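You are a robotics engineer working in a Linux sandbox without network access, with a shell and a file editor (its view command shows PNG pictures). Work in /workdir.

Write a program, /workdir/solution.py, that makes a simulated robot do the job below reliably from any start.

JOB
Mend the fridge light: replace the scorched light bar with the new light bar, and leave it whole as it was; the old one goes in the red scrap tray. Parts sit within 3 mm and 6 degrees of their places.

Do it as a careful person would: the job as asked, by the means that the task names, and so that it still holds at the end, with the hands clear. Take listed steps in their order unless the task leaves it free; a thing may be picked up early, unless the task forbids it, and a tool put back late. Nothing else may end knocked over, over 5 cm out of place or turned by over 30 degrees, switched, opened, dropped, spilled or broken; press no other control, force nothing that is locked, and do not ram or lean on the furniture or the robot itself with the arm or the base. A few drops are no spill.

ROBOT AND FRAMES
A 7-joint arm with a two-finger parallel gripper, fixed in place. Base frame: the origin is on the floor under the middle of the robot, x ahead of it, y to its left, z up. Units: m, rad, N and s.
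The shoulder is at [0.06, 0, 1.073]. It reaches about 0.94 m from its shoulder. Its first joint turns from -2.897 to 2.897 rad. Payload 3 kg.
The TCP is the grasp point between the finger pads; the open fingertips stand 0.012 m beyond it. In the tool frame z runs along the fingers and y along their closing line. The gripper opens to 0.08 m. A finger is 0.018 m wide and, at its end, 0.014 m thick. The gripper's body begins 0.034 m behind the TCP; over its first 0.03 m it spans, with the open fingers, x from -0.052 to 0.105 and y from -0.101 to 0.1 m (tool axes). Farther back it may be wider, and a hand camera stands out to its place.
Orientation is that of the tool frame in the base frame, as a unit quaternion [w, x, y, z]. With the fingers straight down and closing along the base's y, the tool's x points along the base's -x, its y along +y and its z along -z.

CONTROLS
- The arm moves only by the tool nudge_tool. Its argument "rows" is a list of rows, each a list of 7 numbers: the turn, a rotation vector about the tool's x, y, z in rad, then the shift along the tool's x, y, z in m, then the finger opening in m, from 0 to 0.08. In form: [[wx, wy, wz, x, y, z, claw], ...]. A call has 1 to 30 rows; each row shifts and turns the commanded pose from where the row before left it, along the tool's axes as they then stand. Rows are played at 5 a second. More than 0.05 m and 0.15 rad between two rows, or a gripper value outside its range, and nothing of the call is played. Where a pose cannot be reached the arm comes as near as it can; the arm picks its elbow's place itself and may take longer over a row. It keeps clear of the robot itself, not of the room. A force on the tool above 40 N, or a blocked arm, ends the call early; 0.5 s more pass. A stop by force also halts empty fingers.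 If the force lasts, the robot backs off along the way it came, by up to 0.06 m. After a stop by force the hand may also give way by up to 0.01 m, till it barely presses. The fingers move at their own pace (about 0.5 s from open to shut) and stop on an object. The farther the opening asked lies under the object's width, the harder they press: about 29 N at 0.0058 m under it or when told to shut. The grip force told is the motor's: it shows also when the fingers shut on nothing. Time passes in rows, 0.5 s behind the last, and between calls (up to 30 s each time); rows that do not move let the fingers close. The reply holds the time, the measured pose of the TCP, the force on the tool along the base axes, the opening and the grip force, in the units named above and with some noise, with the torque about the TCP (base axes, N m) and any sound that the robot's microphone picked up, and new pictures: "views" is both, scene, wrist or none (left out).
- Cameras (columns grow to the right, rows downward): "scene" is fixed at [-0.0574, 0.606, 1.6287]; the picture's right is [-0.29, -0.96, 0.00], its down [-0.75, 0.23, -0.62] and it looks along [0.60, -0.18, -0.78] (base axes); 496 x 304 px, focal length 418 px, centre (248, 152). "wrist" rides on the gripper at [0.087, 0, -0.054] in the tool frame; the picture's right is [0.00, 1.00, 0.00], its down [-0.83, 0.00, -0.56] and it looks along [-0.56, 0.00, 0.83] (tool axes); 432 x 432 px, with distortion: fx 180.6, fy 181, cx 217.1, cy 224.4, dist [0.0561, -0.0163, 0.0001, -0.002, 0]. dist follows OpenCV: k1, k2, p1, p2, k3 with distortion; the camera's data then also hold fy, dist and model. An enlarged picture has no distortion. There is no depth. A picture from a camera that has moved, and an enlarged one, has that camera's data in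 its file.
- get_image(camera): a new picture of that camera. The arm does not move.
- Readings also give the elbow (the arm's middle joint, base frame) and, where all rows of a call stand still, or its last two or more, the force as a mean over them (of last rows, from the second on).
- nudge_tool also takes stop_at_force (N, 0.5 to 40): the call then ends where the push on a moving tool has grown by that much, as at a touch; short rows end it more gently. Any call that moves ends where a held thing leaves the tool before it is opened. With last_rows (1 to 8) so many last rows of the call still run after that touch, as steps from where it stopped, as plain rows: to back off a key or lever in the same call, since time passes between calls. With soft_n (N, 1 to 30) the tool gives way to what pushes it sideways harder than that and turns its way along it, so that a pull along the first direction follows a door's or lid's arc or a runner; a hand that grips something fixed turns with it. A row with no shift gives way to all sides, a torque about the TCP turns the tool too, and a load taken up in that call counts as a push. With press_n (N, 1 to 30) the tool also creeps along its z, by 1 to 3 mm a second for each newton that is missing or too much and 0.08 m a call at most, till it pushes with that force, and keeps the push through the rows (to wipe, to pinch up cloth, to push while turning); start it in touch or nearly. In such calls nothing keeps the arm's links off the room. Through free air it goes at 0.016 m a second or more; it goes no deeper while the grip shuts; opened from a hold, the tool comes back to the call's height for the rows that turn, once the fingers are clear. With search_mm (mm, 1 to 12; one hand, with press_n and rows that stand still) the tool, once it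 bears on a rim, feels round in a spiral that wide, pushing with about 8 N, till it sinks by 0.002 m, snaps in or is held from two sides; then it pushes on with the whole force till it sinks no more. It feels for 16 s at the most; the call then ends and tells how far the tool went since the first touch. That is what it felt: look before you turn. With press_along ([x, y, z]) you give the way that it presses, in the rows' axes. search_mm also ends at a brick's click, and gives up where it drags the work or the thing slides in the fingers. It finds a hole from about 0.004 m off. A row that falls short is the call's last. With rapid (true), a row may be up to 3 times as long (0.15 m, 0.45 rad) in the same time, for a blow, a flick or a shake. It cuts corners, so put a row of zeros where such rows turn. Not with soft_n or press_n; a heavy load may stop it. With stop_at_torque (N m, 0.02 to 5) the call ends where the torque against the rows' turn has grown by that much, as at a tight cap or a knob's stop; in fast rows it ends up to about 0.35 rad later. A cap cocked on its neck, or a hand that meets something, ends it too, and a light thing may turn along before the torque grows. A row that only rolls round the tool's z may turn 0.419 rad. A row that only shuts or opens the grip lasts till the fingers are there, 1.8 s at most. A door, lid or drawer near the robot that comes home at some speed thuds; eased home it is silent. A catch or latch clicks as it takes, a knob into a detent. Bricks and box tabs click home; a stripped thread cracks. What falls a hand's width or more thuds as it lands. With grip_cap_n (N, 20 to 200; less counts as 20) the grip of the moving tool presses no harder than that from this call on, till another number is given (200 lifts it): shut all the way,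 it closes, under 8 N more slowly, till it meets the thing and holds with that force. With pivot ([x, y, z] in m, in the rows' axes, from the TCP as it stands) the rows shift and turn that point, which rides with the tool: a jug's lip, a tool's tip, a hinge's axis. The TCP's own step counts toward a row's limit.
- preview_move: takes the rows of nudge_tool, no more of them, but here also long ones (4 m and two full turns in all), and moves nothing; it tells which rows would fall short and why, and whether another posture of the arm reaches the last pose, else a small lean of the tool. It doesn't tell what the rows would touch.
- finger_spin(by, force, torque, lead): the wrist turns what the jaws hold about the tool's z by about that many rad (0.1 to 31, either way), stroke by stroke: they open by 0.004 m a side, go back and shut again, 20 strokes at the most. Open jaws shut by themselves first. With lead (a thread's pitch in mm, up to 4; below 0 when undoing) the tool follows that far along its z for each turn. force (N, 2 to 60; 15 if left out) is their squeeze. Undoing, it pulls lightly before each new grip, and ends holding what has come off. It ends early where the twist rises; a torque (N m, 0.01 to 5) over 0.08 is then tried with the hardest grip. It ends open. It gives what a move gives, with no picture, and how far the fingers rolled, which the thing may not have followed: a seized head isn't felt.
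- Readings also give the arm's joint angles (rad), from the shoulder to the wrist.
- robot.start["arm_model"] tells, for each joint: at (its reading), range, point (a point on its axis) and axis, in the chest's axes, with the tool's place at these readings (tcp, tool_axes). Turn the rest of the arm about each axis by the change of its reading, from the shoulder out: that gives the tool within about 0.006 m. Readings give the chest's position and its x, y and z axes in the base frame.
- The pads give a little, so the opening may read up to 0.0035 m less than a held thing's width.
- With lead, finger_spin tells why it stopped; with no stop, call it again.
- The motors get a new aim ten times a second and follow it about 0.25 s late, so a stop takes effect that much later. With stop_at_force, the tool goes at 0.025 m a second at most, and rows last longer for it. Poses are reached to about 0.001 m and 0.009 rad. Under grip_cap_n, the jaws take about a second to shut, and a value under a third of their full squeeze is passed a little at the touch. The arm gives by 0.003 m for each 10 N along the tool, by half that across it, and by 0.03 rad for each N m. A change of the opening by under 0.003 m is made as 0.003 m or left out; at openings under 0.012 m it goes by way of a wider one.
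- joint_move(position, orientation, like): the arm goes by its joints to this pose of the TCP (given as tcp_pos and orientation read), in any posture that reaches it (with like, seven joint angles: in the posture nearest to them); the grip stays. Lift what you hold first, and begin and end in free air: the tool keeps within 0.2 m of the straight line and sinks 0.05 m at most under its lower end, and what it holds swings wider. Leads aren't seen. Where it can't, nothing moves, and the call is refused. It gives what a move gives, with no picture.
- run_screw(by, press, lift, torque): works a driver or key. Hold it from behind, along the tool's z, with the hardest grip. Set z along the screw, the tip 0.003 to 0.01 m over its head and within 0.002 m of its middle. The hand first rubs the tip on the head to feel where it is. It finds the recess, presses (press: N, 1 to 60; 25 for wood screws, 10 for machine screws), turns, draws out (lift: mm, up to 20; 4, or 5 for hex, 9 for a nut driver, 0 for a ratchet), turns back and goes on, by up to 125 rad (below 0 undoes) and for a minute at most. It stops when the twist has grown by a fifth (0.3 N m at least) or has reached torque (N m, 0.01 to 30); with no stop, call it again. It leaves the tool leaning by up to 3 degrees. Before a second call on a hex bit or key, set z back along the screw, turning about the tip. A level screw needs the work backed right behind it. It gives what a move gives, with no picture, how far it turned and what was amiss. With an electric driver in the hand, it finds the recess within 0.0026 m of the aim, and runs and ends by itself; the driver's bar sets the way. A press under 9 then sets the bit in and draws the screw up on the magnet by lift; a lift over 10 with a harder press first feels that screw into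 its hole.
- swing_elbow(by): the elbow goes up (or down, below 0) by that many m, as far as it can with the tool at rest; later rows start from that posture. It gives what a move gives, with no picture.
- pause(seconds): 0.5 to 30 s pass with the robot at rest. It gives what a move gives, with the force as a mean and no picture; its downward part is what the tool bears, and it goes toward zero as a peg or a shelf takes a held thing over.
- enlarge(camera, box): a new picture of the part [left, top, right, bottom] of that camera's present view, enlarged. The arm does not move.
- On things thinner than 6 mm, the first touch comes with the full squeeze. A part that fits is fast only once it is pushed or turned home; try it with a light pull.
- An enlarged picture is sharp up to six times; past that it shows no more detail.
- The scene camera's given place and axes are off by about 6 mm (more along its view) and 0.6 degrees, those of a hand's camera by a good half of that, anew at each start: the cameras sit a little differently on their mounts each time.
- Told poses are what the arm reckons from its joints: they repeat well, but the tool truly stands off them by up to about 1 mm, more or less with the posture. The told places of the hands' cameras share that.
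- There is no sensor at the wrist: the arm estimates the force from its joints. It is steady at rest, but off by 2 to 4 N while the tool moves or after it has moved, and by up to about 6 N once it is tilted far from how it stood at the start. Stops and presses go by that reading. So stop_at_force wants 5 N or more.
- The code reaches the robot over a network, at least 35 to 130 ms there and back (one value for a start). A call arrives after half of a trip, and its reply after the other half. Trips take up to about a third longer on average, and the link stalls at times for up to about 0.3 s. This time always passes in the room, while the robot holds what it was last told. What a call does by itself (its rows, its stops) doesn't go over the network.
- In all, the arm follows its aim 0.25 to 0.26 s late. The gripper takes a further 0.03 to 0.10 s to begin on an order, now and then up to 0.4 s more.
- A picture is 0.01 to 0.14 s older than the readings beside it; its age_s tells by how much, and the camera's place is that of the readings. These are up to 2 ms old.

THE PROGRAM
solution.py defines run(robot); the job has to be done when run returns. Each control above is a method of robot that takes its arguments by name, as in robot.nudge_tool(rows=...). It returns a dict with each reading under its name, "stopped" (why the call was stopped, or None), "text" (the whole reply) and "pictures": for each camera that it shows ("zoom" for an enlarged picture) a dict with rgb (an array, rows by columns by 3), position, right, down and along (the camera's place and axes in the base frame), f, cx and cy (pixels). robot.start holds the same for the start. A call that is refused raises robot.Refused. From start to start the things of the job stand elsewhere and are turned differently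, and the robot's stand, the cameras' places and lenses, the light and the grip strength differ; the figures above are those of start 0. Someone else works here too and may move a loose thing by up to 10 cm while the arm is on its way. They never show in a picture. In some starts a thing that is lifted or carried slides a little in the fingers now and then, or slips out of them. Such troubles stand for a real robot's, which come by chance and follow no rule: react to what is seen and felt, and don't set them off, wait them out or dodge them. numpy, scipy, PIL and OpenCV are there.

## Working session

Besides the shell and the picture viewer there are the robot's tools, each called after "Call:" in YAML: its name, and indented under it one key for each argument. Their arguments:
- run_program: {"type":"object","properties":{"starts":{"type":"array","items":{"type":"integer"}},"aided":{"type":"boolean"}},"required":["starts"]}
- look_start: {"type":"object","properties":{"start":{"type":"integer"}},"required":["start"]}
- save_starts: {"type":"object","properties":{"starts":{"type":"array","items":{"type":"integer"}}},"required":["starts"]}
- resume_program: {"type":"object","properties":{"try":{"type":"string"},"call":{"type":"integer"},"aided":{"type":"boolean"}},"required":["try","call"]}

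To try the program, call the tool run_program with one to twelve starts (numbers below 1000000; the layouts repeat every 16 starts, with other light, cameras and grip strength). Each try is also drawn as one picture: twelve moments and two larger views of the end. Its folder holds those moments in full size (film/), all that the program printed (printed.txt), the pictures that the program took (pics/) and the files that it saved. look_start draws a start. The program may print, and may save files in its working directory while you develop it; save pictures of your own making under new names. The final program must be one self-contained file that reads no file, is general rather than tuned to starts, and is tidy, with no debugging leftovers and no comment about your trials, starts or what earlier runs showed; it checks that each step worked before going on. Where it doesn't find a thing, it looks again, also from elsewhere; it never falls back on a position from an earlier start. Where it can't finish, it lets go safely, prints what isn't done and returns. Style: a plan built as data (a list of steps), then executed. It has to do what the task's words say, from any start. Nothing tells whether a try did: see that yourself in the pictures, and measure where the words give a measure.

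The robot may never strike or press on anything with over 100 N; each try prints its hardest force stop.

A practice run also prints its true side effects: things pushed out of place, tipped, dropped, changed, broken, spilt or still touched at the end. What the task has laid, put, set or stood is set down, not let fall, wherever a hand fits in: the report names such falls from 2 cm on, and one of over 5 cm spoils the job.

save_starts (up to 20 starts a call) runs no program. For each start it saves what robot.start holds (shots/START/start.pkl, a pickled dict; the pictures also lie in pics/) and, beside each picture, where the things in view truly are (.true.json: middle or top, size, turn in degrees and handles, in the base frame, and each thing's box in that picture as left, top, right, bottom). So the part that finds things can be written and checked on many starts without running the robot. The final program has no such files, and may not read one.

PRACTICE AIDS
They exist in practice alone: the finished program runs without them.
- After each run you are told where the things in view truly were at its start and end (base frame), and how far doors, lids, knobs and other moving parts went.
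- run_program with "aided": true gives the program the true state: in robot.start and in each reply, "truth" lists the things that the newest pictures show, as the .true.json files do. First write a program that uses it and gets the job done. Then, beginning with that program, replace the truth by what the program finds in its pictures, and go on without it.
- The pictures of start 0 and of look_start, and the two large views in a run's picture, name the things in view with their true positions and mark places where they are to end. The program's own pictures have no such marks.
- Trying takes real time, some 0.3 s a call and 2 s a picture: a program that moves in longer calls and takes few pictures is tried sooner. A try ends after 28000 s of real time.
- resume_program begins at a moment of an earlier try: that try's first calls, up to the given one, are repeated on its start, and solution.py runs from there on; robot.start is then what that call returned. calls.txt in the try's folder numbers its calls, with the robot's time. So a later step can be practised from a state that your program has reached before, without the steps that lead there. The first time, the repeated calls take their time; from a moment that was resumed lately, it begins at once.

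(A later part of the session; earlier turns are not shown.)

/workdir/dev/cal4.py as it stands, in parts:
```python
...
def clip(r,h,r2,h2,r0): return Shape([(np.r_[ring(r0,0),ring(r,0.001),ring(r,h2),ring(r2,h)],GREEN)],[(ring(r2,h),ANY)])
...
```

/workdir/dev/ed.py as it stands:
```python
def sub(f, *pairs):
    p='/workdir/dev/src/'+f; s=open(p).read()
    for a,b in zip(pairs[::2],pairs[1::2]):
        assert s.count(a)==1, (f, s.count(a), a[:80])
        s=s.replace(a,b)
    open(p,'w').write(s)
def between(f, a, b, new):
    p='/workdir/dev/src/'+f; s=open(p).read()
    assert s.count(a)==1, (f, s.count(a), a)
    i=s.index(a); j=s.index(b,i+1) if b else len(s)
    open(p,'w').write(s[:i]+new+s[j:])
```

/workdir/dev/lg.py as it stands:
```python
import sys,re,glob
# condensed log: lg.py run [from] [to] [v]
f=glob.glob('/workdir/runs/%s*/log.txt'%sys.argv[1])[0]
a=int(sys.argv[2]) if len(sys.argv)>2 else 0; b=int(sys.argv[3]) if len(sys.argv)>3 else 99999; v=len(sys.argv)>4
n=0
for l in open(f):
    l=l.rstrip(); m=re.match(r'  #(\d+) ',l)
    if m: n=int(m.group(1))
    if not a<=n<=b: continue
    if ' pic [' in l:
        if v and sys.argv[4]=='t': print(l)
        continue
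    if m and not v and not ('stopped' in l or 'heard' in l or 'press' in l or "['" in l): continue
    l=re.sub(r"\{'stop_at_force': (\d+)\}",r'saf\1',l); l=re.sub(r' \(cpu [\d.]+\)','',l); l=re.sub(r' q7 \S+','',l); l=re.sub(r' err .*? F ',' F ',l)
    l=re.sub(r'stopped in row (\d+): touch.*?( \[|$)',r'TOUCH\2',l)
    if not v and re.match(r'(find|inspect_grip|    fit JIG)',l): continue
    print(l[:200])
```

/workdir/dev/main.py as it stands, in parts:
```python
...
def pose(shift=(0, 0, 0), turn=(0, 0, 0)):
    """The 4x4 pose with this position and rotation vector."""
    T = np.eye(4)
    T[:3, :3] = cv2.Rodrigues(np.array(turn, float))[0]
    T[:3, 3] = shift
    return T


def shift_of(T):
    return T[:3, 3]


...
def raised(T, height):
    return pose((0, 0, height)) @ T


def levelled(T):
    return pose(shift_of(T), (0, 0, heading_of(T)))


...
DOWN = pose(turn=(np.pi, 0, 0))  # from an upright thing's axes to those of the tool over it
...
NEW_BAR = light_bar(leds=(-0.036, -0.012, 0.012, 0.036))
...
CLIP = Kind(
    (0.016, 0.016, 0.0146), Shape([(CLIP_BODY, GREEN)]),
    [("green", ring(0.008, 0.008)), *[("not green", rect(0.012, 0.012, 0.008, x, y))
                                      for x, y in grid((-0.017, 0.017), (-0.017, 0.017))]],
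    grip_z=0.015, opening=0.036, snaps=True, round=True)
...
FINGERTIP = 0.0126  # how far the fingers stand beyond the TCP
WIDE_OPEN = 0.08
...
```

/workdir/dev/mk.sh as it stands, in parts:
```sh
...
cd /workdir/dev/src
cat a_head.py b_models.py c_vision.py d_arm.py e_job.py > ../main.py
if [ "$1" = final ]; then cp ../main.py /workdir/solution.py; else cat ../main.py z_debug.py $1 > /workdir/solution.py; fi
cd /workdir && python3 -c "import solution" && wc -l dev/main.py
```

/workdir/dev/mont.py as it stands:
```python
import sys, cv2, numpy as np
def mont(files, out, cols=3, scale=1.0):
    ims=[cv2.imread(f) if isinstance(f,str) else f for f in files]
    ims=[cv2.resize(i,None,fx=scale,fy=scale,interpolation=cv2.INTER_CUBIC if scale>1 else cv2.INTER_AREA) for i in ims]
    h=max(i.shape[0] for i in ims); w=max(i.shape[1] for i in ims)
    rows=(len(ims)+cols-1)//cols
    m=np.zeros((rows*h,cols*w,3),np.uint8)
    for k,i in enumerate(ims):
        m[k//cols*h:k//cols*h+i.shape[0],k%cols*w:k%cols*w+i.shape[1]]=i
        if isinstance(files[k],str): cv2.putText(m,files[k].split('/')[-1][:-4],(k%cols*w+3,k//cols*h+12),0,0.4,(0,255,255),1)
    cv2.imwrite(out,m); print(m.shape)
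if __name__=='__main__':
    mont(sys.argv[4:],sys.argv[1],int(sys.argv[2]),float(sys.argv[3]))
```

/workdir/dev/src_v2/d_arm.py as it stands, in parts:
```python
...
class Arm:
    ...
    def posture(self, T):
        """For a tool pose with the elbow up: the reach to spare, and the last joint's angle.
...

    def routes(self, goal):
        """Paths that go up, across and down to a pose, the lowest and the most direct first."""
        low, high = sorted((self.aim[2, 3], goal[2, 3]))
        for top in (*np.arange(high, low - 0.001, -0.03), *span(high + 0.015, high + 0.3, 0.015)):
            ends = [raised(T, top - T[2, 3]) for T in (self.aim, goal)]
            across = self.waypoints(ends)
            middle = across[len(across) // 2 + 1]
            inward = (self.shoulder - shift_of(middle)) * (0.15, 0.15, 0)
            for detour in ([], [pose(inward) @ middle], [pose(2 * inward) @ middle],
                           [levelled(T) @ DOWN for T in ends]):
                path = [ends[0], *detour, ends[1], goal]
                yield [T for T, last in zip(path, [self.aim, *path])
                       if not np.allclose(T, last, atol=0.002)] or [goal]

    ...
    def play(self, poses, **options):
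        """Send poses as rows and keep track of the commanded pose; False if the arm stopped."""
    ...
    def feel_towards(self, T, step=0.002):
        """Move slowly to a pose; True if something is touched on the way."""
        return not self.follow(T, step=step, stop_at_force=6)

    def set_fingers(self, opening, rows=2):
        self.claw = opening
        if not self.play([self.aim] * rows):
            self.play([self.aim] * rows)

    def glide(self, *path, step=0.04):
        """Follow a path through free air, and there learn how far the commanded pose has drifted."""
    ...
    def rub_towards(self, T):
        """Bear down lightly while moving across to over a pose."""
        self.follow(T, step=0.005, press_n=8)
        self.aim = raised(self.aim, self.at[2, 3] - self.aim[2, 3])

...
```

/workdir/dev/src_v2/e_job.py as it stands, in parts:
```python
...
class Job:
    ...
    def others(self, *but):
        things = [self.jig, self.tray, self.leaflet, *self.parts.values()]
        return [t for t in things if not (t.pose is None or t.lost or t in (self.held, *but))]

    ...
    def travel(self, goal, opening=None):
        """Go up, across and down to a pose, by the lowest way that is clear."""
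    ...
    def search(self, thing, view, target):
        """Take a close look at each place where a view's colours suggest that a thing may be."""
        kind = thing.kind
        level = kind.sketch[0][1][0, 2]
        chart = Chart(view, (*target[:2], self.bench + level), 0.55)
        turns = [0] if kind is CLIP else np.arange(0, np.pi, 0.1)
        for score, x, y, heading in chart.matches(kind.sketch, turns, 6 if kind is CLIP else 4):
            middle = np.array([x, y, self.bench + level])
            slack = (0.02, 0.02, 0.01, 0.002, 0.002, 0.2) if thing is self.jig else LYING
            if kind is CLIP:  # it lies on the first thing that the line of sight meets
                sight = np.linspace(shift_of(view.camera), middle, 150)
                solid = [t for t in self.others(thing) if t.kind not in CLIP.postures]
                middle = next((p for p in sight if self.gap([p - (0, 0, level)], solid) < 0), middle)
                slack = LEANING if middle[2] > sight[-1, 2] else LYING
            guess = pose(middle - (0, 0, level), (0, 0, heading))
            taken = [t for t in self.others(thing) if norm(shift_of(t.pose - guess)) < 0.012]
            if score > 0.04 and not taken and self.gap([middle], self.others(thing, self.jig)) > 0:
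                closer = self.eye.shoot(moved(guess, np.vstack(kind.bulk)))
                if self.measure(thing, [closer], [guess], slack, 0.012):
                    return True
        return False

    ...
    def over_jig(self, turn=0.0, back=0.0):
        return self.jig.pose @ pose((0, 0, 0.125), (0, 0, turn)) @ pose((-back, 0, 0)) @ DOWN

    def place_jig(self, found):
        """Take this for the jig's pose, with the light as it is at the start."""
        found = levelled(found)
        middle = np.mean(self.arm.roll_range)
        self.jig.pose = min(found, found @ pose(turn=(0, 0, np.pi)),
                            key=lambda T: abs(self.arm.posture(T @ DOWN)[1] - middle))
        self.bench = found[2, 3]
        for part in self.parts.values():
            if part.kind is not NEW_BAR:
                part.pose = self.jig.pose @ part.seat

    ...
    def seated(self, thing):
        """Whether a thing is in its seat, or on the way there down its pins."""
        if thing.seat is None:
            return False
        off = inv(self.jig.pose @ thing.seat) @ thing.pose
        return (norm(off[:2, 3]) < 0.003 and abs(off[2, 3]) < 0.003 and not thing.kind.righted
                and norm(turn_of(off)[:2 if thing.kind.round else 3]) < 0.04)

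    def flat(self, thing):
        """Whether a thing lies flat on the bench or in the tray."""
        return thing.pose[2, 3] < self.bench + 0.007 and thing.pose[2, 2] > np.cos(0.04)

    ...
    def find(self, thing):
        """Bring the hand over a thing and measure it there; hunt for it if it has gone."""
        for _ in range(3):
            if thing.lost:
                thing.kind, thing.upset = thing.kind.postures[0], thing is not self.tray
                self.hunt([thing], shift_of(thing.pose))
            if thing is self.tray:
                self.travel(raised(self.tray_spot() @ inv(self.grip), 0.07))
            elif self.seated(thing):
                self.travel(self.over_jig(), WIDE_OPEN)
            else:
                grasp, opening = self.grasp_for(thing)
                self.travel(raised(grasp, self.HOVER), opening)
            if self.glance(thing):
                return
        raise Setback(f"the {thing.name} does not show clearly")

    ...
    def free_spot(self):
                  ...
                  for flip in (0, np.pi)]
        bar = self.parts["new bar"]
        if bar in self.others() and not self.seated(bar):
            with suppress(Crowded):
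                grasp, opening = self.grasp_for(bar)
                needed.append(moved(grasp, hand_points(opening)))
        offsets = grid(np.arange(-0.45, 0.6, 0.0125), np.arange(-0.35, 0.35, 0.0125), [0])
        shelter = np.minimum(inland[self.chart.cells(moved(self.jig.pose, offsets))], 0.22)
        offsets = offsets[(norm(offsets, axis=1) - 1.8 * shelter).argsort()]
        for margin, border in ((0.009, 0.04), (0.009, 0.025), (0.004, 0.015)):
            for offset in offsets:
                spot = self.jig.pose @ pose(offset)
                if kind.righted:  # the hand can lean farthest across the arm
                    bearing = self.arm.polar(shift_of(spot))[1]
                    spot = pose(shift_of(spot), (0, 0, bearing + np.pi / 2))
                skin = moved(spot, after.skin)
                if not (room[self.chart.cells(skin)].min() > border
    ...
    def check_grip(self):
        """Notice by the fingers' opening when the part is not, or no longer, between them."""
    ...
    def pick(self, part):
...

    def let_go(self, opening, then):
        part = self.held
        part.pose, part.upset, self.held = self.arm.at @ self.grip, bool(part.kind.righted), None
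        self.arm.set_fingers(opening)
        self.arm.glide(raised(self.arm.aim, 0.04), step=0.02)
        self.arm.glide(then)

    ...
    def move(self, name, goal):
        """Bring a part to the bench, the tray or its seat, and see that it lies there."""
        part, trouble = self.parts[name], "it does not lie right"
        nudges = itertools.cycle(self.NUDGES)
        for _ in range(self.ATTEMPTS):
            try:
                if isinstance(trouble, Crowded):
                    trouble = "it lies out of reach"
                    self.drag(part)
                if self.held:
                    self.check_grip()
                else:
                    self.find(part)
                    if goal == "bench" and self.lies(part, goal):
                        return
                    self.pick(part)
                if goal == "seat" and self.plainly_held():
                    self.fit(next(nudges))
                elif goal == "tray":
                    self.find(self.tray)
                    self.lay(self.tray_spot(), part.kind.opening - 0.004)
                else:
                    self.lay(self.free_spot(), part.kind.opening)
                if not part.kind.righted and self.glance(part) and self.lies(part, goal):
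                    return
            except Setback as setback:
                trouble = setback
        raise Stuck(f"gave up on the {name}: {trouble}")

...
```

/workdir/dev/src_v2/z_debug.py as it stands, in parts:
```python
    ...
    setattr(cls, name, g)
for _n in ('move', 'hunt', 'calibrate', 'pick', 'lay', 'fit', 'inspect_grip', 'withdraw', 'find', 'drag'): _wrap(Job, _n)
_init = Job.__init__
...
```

```bash
cd /workdir && PYTHONPATH=dev python3 - <<'E'
from ed import *
sub('d_arm.py','''    def routes(self, goal):''','''    def easier(self, T):
        """This tool pose or its half turn, whichever leaves the last joint more play."""
        return min(T, T @ pose(turn=(0, 0, np.pi)),
                   key=lambda at: abs(self.posture(at)[1] - np.mean(self.roll_range)))

    def routes(self, goal):''')
between('e_job.py','''        found = levelled(found)
''','''        for part in self.parts.values():
            if part.kind is not NEW_BAR''','''        self.jig.pose, self.bench = self.arm.easier(levelled(found) @ DOWN) @ DOWN, found[2, 3]
''')
sub('e_job.py','''solid = [t for t in self.others(thing) if t.kind not in CLIP.postures]''','''solid = [t for t in self.others(self.leaflet) if t.kind not in CLIP.postures]''',
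'''    def flat(self, thing):''','''    def sunk(self, thing):
        """Whether a thing is a clip that has fallen into the slot of the seated reflector."""
        over_slot = (abs((inv(self.jig.pose) @ thing.pose)[:2, 3]) < (0.04, 0.009)).all()
        return thing.kind in CLIP.postures and over_slot and self.seated(self.parts["reflector"])

    def flat(self, thing):''',
'''            elif self.seated(thing):
                self.travel(self.over_jig(), WIDE_OPEN)''','''            elif self.seated(thing) or self.sunk(thing):
                self.travel(self.over_jig(), WIDE_OPEN)''',
'''        offsets = offsets[(norm(offsets, axis=1) - 1.8 * shelter).argsort()]''',
'''        own_side = shift_of(self.held.seat) * (2, 2, 0)
        offsets = offsets[(norm(offsets - own_side, axis=1) - 1.8 * shelter).argsort()]''',
'''    def let_go(self, opening, then):
        part = self.held
        part.pose, part.upset, self.held = self.arm.at @ self.grip, bool(part.kind.righted), None
''','''    def fish(self, clip):
        """Slide a clip to the middle of the reflector's slot, and there take it by its top."""
        arm, rails = self.arm, clip.seat[2, 3] + FINGERTIP
        grasp = arm.easier(self.jig.pose @ pose((0, 0, rails), (0, 0, np.pi / 2)) @ DOWN)
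        aside = self.jig.pose[:3, 0] * (inv(self.jig.pose) @ clip.pose)[0, 3]
        self.travel(raised(pose(aside) @ grasp, 0.025), 0.0)
        arm.feel_towards(pose(aside) @ grasp)
        arm.rub_towards(pose(-aside) @ arm.aim)
        arm.glide(raised(grasp, 0.025), step=0.01)
        arm.set_fingers(0.045)
        arm.feel_towards(raised(grasp, -0.002))
        arm.set_fingers(0.0, rows=5)
        self.held, self.sure, clip.kind = clip, False, CLIP
        self.grip = pose((0, self.off_centre, FINGERTIP + 0.009)) @ DOWN
        arm.glide(raised(grasp, 0.035), step=0.005)
        self.check_grip()

    def let_go(self, opening, then):
        self.held.pose, self.held = self.arm.at @ self.grip, None
''','''                    self.pick(part)
''','''                    (self.fish if self.sunk(part) else self.pick)(part)
''')
sub('z_debug.py',"'find', 'drag')","'find', 'drag', 'fish')")
E
dev/drop.sh 0.6 1 "clip"; cat dev/dr.py | head -30
```

```text
1436 dev/main.py
import sys,re,glob
# per drop: what the truth was afterwards and what the fits found
for f in sorted(glob.glob('/workdir/runs/%s/log.txt'%sys.argv[1])):
    print('==',f.split('/')[-2]); L=open(f).read().split('\n'); k=int(sys.argv[2]) if len(sys.argv)>2 else 14
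    for i,l in enumerate(L):
        if l.startswith('DROP') or 'left the tool' in l:
            name=re.match(r'DROP ([a-z ]+) ',l); name=name.group(1) if name else '?'
            key={'cover':'light cover','new bar':'new light bar','scorched bar':'scorched light bar','first clip':'push clip','second clip':'push clip'}.get(name,name)
            print(l[:80]); n=0; told=False
            for m in L[i+1:]:
                if ' pic [' in m and not told:
                    t=re.findall(r"\('%s', [^)]*\)"%key,m)
                    if t: print('    truth',m.split()[0],*t); told=True
                if re.match(r'    (fit (?!LEAF|JIG)|scour)|!!|hunt',m) and 'on its way' not in m:
                    print('  ',re.sub(r'  moved.*| \(cpu.*','',m)[:110]); n+=1
                if re.match('pick|move|withdraw',m) or n>=k: print('  ',m[:20]); break
```

Call:
run_program:
  starts: [11,2,3,9,15,1]
  aided: true

```text
start 11: the program ran to its end; ended at 377 s after 225 calls; force stops 0; side effects: none; picture: runs/031_start11/film.png
truly, at the start (base frame, m): new light bar middle [0.717, 0.165, 0.746], turned -167.0 degrees; reflector middle [0.485, 0.5, 0.792], turned -90.0 degrees; diffuser middle [0.485, 0.5, 0.802], turned -90.0 degrees; push clip middle [0.485, 0.556, 0.804], turned -90.0 degrees; push clip middle [0.485, 0.444, 0.804], turned -90.0 degrees; light cover middle [0.485, 0.5, 0.795], turned -90.0 degrees; scorched light bar middle [0.485, 0.5, 0.78], turned -90.0 degrees; red scrap tray top [0.364, 0.325, 0.744], turned -75.0 degrees; scrap tray middle [0.364, 0.325, 0.752], turned -75.0 degrees
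truly, at the end (base frame, m): new light bar middle [0.485, 0.5, 0.78], turned -90.0 degrees; reflector middle [0.485, 0.5, 0.792], turned -90.0 degrees; diffuser middle [0.486, 0.5, 0.802], turned -90.0 degrees; push clip middle [0.485, 0.556, 0.804], turned -90.0 degrees; push clip middle [0.485, 0.444, 0.804], turned -61.0 degrees; light cover middle [0.485, 0.5, 0.795], turned -90.0 degrees; scorched light bar middle [0.364, 0.326, 0.75], turned -75.0 degrees; red scrap tray top [0.364, 0.325, 0.744], turned -75.0 degrees; scrap tray middle [0.364, 0.325, 0.752], turned -75.0 degrees; leaflet middle [0.727, 0.506, 0.873], turned -91.0 degrees
calls 225 pics 52 ['the arm was stopped on its way', 'something is in the way of the new bar']

start 2: the program ran to its end; ended at 626 s after 307 calls; force stops 0; side effects: none; picture: runs/031_start2/film.png
truly, at the start (base frame, m): new light bar middle [0.551, 0.542, 0.746], turned 44.0 degrees; reflector middle [0.343, 0.626, 0.792], turned -45.0 degrees; diffuser middle [0.343, 0.626, 0.802], turned -45.0 degrees; push clip middle [0.303, 0.665, 0.804], turned -45.0 degrees; push clip middle [0.383, 0.586, 0.804], turned -45.0 degrees; light cover middle [0.343, 0.626, 0.795], turned -45.0 degrees; scorched light bar middle [0.343, 0.626, 0.78], turned -45.0 degrees; red scrap tray top [0.473, 0.373, 0.744], turned -34.0 degrees; scrap tray middle [0.473, 0.373, 0.752], turned -34.0 degrees
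truly, at the end (base frame, m): new light bar middle [0.342, 0.626, 0.78], turned -45.0 degrees; reflector middle [0.343, 0.626, 0.792], turned -45.0 degrees; diffuser middle [0.343, 0.626, 0.802], turned -45.0 degrees; push clip middle [0.303, 0.665, 0.804], turned -35.0 degrees; push clip middle [0.383, 0.586, 0.804], turned -128.0 degrees; light cover middle [0.343, 0.626, 0.795], turned -45.0 degrees; scorched light bar middle [0.473, 0.373, 0.75], turned -34.0 degrees; red scrap tray top [0.473, 0.373, 0.744], turned -34.0 degrees; scrap tray middle [0.473, 0.373, 0.752], turned -34.0 degrees
calls 307 pics 64 ['the arm was stopped on its way', 'the arm was stopped on its way']

start 3: the program ran to its end; ended at 388 s after 241 calls; force stops 0; side effects: none; picture: runs/031_start3/film.png
truly, at the start (base frame, m): new light bar middle [0.82, 0.13, 0.746], turned -174.0 degrees; reflector middle [0.635, 0.45, 0.792], turned -90.0 degrees; diffuser middle [0.635, 0.45, 0.802], turned -90.0 degrees; push clip middle [0.635, 0.506, 0.804], turned -90.0 degrees; push clip middle [0.635, 0.394, 0.804], turned -90.0 degrees; light cover middle [0.635, 0.45, 0.795], turned -90.0 degrees; scorched light bar middle [0.635, 0.45, 0.78], turned -90.0 degrees; red scrap tray top [0.598, 0.107, 0.744], turned -70.0 degrees; scrap tray middle [0.598, 0.107, 0.752], turned -70.0 degrees
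truly, at the end (base frame, m): new light bar middle [0.636, 0.45, 0.78], turned -90.0 degrees; reflector middle [0.635, 0.45, 0.792], turned -90.0 degrees; diffuser middle [0.636, 0.45, 0.802], turned -90.0 degrees; push clip middle [0.635, 0.506, 0.804], turned -91.0 degrees; push clip middle [0.635, 0.394, 0.804], turned 145.0 degrees; light cover middle [0.635, 0.45, 0.795], turned -90.0 degrees; scorched light bar middle [0.599, 0.106, 0.75], turned -70.0 degrees; red scrap tray top [0.598, 0.107, 0.744], turned -70.0 degrees; leaflet middle [0.887, 0.422, 0.873], turned -75.0 degrees
calls 241 pics 54 ['the arm was stopped on its way', 'the arm was stopped on its way']

start 9: the program ran to its end; ended at 445 s after 257 calls; force stops 0; side effects: none; picture: runs/031_start9/film.png
truly, at the start (base frame, m): new light bar middle [0.307, 0.55, 0.746], turned -134.0 degrees; reflector middle [0.307, 0.732, 0.792], turned -45.0 degrees; diffuser middle [0.307, 0.732, 0.802], turned -45.0 degrees; push clip middle [0.268, 0.772, 0.804], turned -45.0 degrees; light cover middle [0.307, 0.732, 0.795], turned -45.0 degrees; red scrap tray top [0.543, 0.554, 0.744], turned 119.0 degrees
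truly, at the end (base frame, m): new light bar middle [0.307, 0.732, 0.78], turned -45.0 degrees; reflector middle [0.307, 0.731, 0.792], turned -45.0 degrees; diffuser middle [0.307, 0.73, 0.802], turned -45.0 degrees; push clip middle [0.268, 0.772, 0.804], turned -46.0 degrees; push clip middle [0.347, 0.692, 0.804], turned -87.0 degrees; light cover middle [0.307, 0.732, 0.795], turned -45.0 degrees; scorched light bar middle [0.544, 0.555, 0.75], turned -61.0 degrees; red scrap tray top [0.543, 0.554, 0.744], turned 119.0 degrees
calls 257 pics 57 ['the arm was stopped on its way', 'something is in the way of the new bar']

start 15: the program ran to its end; ended at 1107 s after 193 calls; force stops 0; side effects: none; picture: runs/031_start15/film.png
truly, at the start (base frame, m): new light bar middle [0.592, 0.336, 0.746], turned 106.0 degrees; reflector middle [0.485, 0.4, 0.792], turned -90.0 degrees; diffuser middle [0.485, 0.4, 0.802], turned -90.0 degrees; push clip middle [0.485, 0.456, 0.804], turned -90.0 degrees; push clip middle [0.485, 0.344, 0.804], turned -90.0 degrees; light cover middle [0.485, 0.4, 0.795], turned -90.0 degrees; scorched light bar middle [0.485, 0.4, 0.78], turned -90.0 degrees; red scrap tray top [0.649, 0.106, 0.744], turned 16.0 degrees; scrap tray middle [0.649, 0.106, 0.752], turned 16.0 degrees; leaflet middle [0.772, 0.537, 0.873], turned -86.0 degrees
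truly, at the end (base frame, m): new light bar middle [0.592, 0.336, 0.746], turned 106.0 degrees; reflector middle [0.485, 0.4, 0.792], turned -90.0 degrees; diffuser middle [0.423, 0.224, 0.746], turned -90.0 degrees; push clip middle [0.474, 0.496, 0.775], turned -90.0 degrees; push clip middle [0.485, 0.226, 0.747], turned -90.0 degrees; light cover middle [0.347, 0.401, 0.761], turned -90.0 degrees; scorched light bar middle [0.485, 0.4, 0.78], turned -90.0 degrees; red scrap tray top [0.649, 0.106, 0.744], turned 16.0 degrees
Stopped: gave up on the second clip: the second clip does not show clearly.
Not done: pull the second clip; lift the reflector off; lay the scorched bar in the scrap tray; set the new bar on the pins; put the reflector back; push the second clip home; push the first clip home; put the diffuser back; snap the cover on.
calls 193 pics 91 ['the arm was stopped on its way', 'the second clip does not show clearly', 'the second clip does not show clearly', 'the second clip does not show clearly', 'the second clip does not show clearly', 'the second clip does not show clearly', 'the second clip does not show clearly', 'the second clip does not show clearly', 'the second clip does not show clearly', 'gave up on the second clip: the second clip does not show clearly']

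start 1: the program ran to its end; ended at 400 s after 239 calls; force stops 0; side effects: none; picture: runs/031_start1/film.png
truly, at the start (base frame, m): new light bar middle [0.353, 0.588, 0.746], turned 34.0 degrees; reflector middle [0.272, 0.697, 0.792], turned -45.0 degrees; diffuser middle [0.272, 0.697, 0.802], turned -45.0 degrees; push clip middle [0.312, 0.657, 0.804], turned -45.0 degrees; light cover middle [0.272, 0.697, 0.795], turned -45.0 degrees; scorched light bar middle [0.272, 0.697, 0.78], turned -45.0 degrees; red scrap tray top [0.603, 0.637, 0.744], turned -1.0 degrees
truly, at the end (base frame, m): new light bar middle [0.273, 0.697, 0.78], turned -45.0 degrees; reflector middle [0.273, 0.697, 0.792], turned -45.0 degrees; diffuser middle [0.273, 0.696, 0.802], turned -45.0 degrees; push clip middle [0.232, 0.736, 0.804], turned -60.0 degrees; push clip middle [0.312, 0.657, 0.804], turned -68.0 degrees; light cover middle [0.272, 0.697, 0.795], turned -45.0 degrees; scorched light bar middle [0.593, 0.635, 0.75], turned -1.0 degrees; red scrap tray top [0.603, 0.637, 0.744], turned -1.0 degrees
calls 239 pics 54 ['the arm was stopped on its way', 'the arm was stopped on its way']
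```

```bash
cd /workdir; python3 dev/lg.py 031_start15 | grep -v "sup 0.[0-2]\|matches\|LEAFLET" | sed -n '/DROP second/,$p' | cut -c1-150 | head -22; for r in 031_start9 031_start11; do echo $r; python3 dev/lg.py $r 0 999 v | grep -B7 -A9 "in the way" | cut -c1-170; done; python3 dev/mont.py pics/m1.png 3 1 $(ls runs/031_start15/fit/*LYING_CLIP.jpg | sed -n '1,6p')
```

```text
DROP second clip -113.2 -16.1 78.1 | -0 1 -0
!! Setback the arm was stopped on its way
hunt
    fit CLIP sup 1.00  at -105.1 -2.0 5.2 | -0 3 1571  moved -1.0 -0.4 0.1 | 2 2 0
    fit CLIP sup 0.50  at -112.4 -13.1 5.4 | -0 3 1571  moved -11.1 7.3 0.1 | 0 0 -0
    fit UPTURNED_CLIP sup 0.40  at -110.1 -11.3 5.3 | -0 3 1571  moved -9.3 5.0 0.0 | 0 -0 -0
    fit LYING_CLIP sup 0.44  at -111.4 -13.6 5.3 | -3 -2 -2531  moved -11.6 6.4 0.0 | -0 -0 2181
hunt
    fit CLIP sup 0.69  at -106.3 -3.3 5.2 | -5 23 1571  moved 0.4 -1.6 -0.0 | 11 17 0
    fit UPTURNED_CLIP sup 1.00  at -105.6 -4.0 5.0 | 2 28 1571  moved -0.3 -2.3 -0.2 | 19 17 0
    fit CLIP sup 0.33  at -115.6 -15.1 5.4 | 2 28 1571  moved -11.1 10.0 0.0 | 0 -0 -0
    fit UPTURNED_CLIP sup 0.31  at -114.0 -14.8 5.3 | 2 28 1571  moved -10.8 8.3 0.0 | 0 -0 -0
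    fit LYING_CLIP sup 0.34  at -116.6 -13.7 5.4 | -30 -9 -2269  moved -9.7 10.9 0.0 | -0 0 2444
hunt
    fit CLIP sup 1.00  at -106.9 -2.9 5.2 | -7 26 1571  moved 0.3 -1.6 0.0 | 12 21 0
    fit CLIP sup 0.32  at -114.2 -15.5 5.6 | -7 26 1571  moved -12.6 7.3 0.0 | 0 -0 -0
    fit UPTURNED_CLIP sup 0.30  at -112.6 -15.2 5.6 | -7 26 1571  moved -12.3 5.7 0.0 | 0 -0 -0
    fit LYING_CLIP sup 0.39  at -117.0 -13.4 5.5 | -14 21 985  moved -10.5 10.1 -0.1 | -0 -0 -585
!! Setback the second clip does not show clearly
hunt
    fit CLIP sup 1.00  at -106.5 -3.3 5.4 | -8 23 1571  moved 1.4 -0.8 0.3 | 10 19 0
    fit CLIP sup 0.30  at -114.9 -11.8 5.7 | -7 23 1571  moved -8.5 8.3 0.0 | 0 -0 -0
031_start9
find new bar
  #153 t278.7 n14  at 127.9 -129.5 68.3 | 3 4 -1554  F [0.7, -1.0, -0.3] w38.4/38 g0
    fit NEW_BAR sup 1.00  at 128.1 -128.4 0.7 | -0 1 1588  moved 0.9 -0.2 0.8 | -0 1 1
pick new bar
  #155 t280.1 n3  at 128.9 -128.9 69.5 | 3 4 -1554  F [0.4, -1.2, -0.5] w38.4/38 g0
  #156 t282.9 n11 saf6 at 127.9 -128.5 25.0 | 4 2 -1554  F [0.8, -0.4, 2.1] w38.4/38 g0 stopped in row 11: the force on the tool changed by as much
  #157 t283.9 n2  at 128.1 -129.3 76.7 | 4 -3 -1554  F [1.2, 0.1, 3.1] w38.4/38 g0
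!! Setback something is in the way of the new bar
find new bar
  #158 t285.1 n3  at 128.4 -128.9 69.5 | 4 -3 -1554  F [0.0, 1.5, 2.6] w38.4/38 g0
    fit NEW_BAR sup 0.00  at 126.9 -128.4 0.7 | -0 1 1572  moved 0.0 1.2 0.1 | -0 -0 -16
hunt
  #160 t289.3 n16  at 164.1 -220.8 360.2 | 131 195 -1198  F [-1.2, 0.2, -0.6] w79.9/80 g0
    matches white [[0.838, 0.362, 0.941, -0.92]]
    fit LEAFLET sup 1.00  at -106.8 186.0 -0.0 | -0 0 -160  moved 1.9 0.1 0.0 | -0 0 -27
    matches white [[0.416, 0.354, 0.574, 0.8], [0.324, 0.394, 0.539, 2.4], [0.3, 0.086, 0.674, 2.4], [0.211, 0.436, 0.499, 2.4]]
    fit NEW_BAR sup 0.79  at 145.7 -81.1 0.1 | 0 0 1575  moved -2.2 0.0 0.1 | 0 0 -11
031_start11
find new bar
  #122 t208.6 n19  at 334.3 233.2 68.9 | 5 2 -1343  F [0.4, 0.0, -0.1] w38.4/38 g0
    fit NEW_BAR sup 0.77  at 334.2 231.7 -0.2 | -1 1 1799  moved -1.5 0.9 0.3 | 0 1 1
pick new bar
  #124 t210.0 n3  at 333.8 231.7 68.9 | 5 2 -1343  F [0.5, 0.4, -0.4] w38.4/38 g0
  #125 t212.8 n11 saf6 at 334.2 231.2 24.4 | 2 -8 -1343  F [0.3, -0.1, 1.9] w38.4/38 g0 stopped in row 11: the force on the tool changed by as much
  #126 t213.9 n2  at 333.6 231.8 76.6 | 2 -8 -1343  F [-0.5, -0.3, -1.1] w38.4/38 g0
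!! Setback something is in the way of the new bar
find new bar
  #127 t215.1 n3  at 334.3 232.0 68.6 | 2 -8 -1343  F [0.0, 0.2, -0.4] w38.4/38 g0
    fit NEW_BAR sup 0.00  at 328.0 230.3 -0.0 | -1 2 1792  moved 0.1 6.4 0.1 | 0 0 -8
hunt
  #129 t218.7 n14  at 358.4 135.1 360.2 | 144 189 -1319  F [0.1, 0.5, -0.7] w80.2/80 g0
    matches white [[0.509, 0.629, 0.493, -1.571]]
    matches white [[0.403, 0.524, 0.213, 1.6], [0.373, 0.664, 0.181, 0.2], [0.192, 0.519, 0.466, 1.6], [0.149, 0.504, 0.411, 1.0]]
    fit NEW_BAR sup 0.96  at 320.4 177.1 0.0 | 1 0 1794  moved -2.3 -0.8 0.0 | 1 -0 24
  #132 t224.8 n13  at 320.7 176.7 68.5 | 2 -5 -1349  F [-0.1, 1.7, 0.0] w38.4/38 g0
(864, 1296, 3)
```

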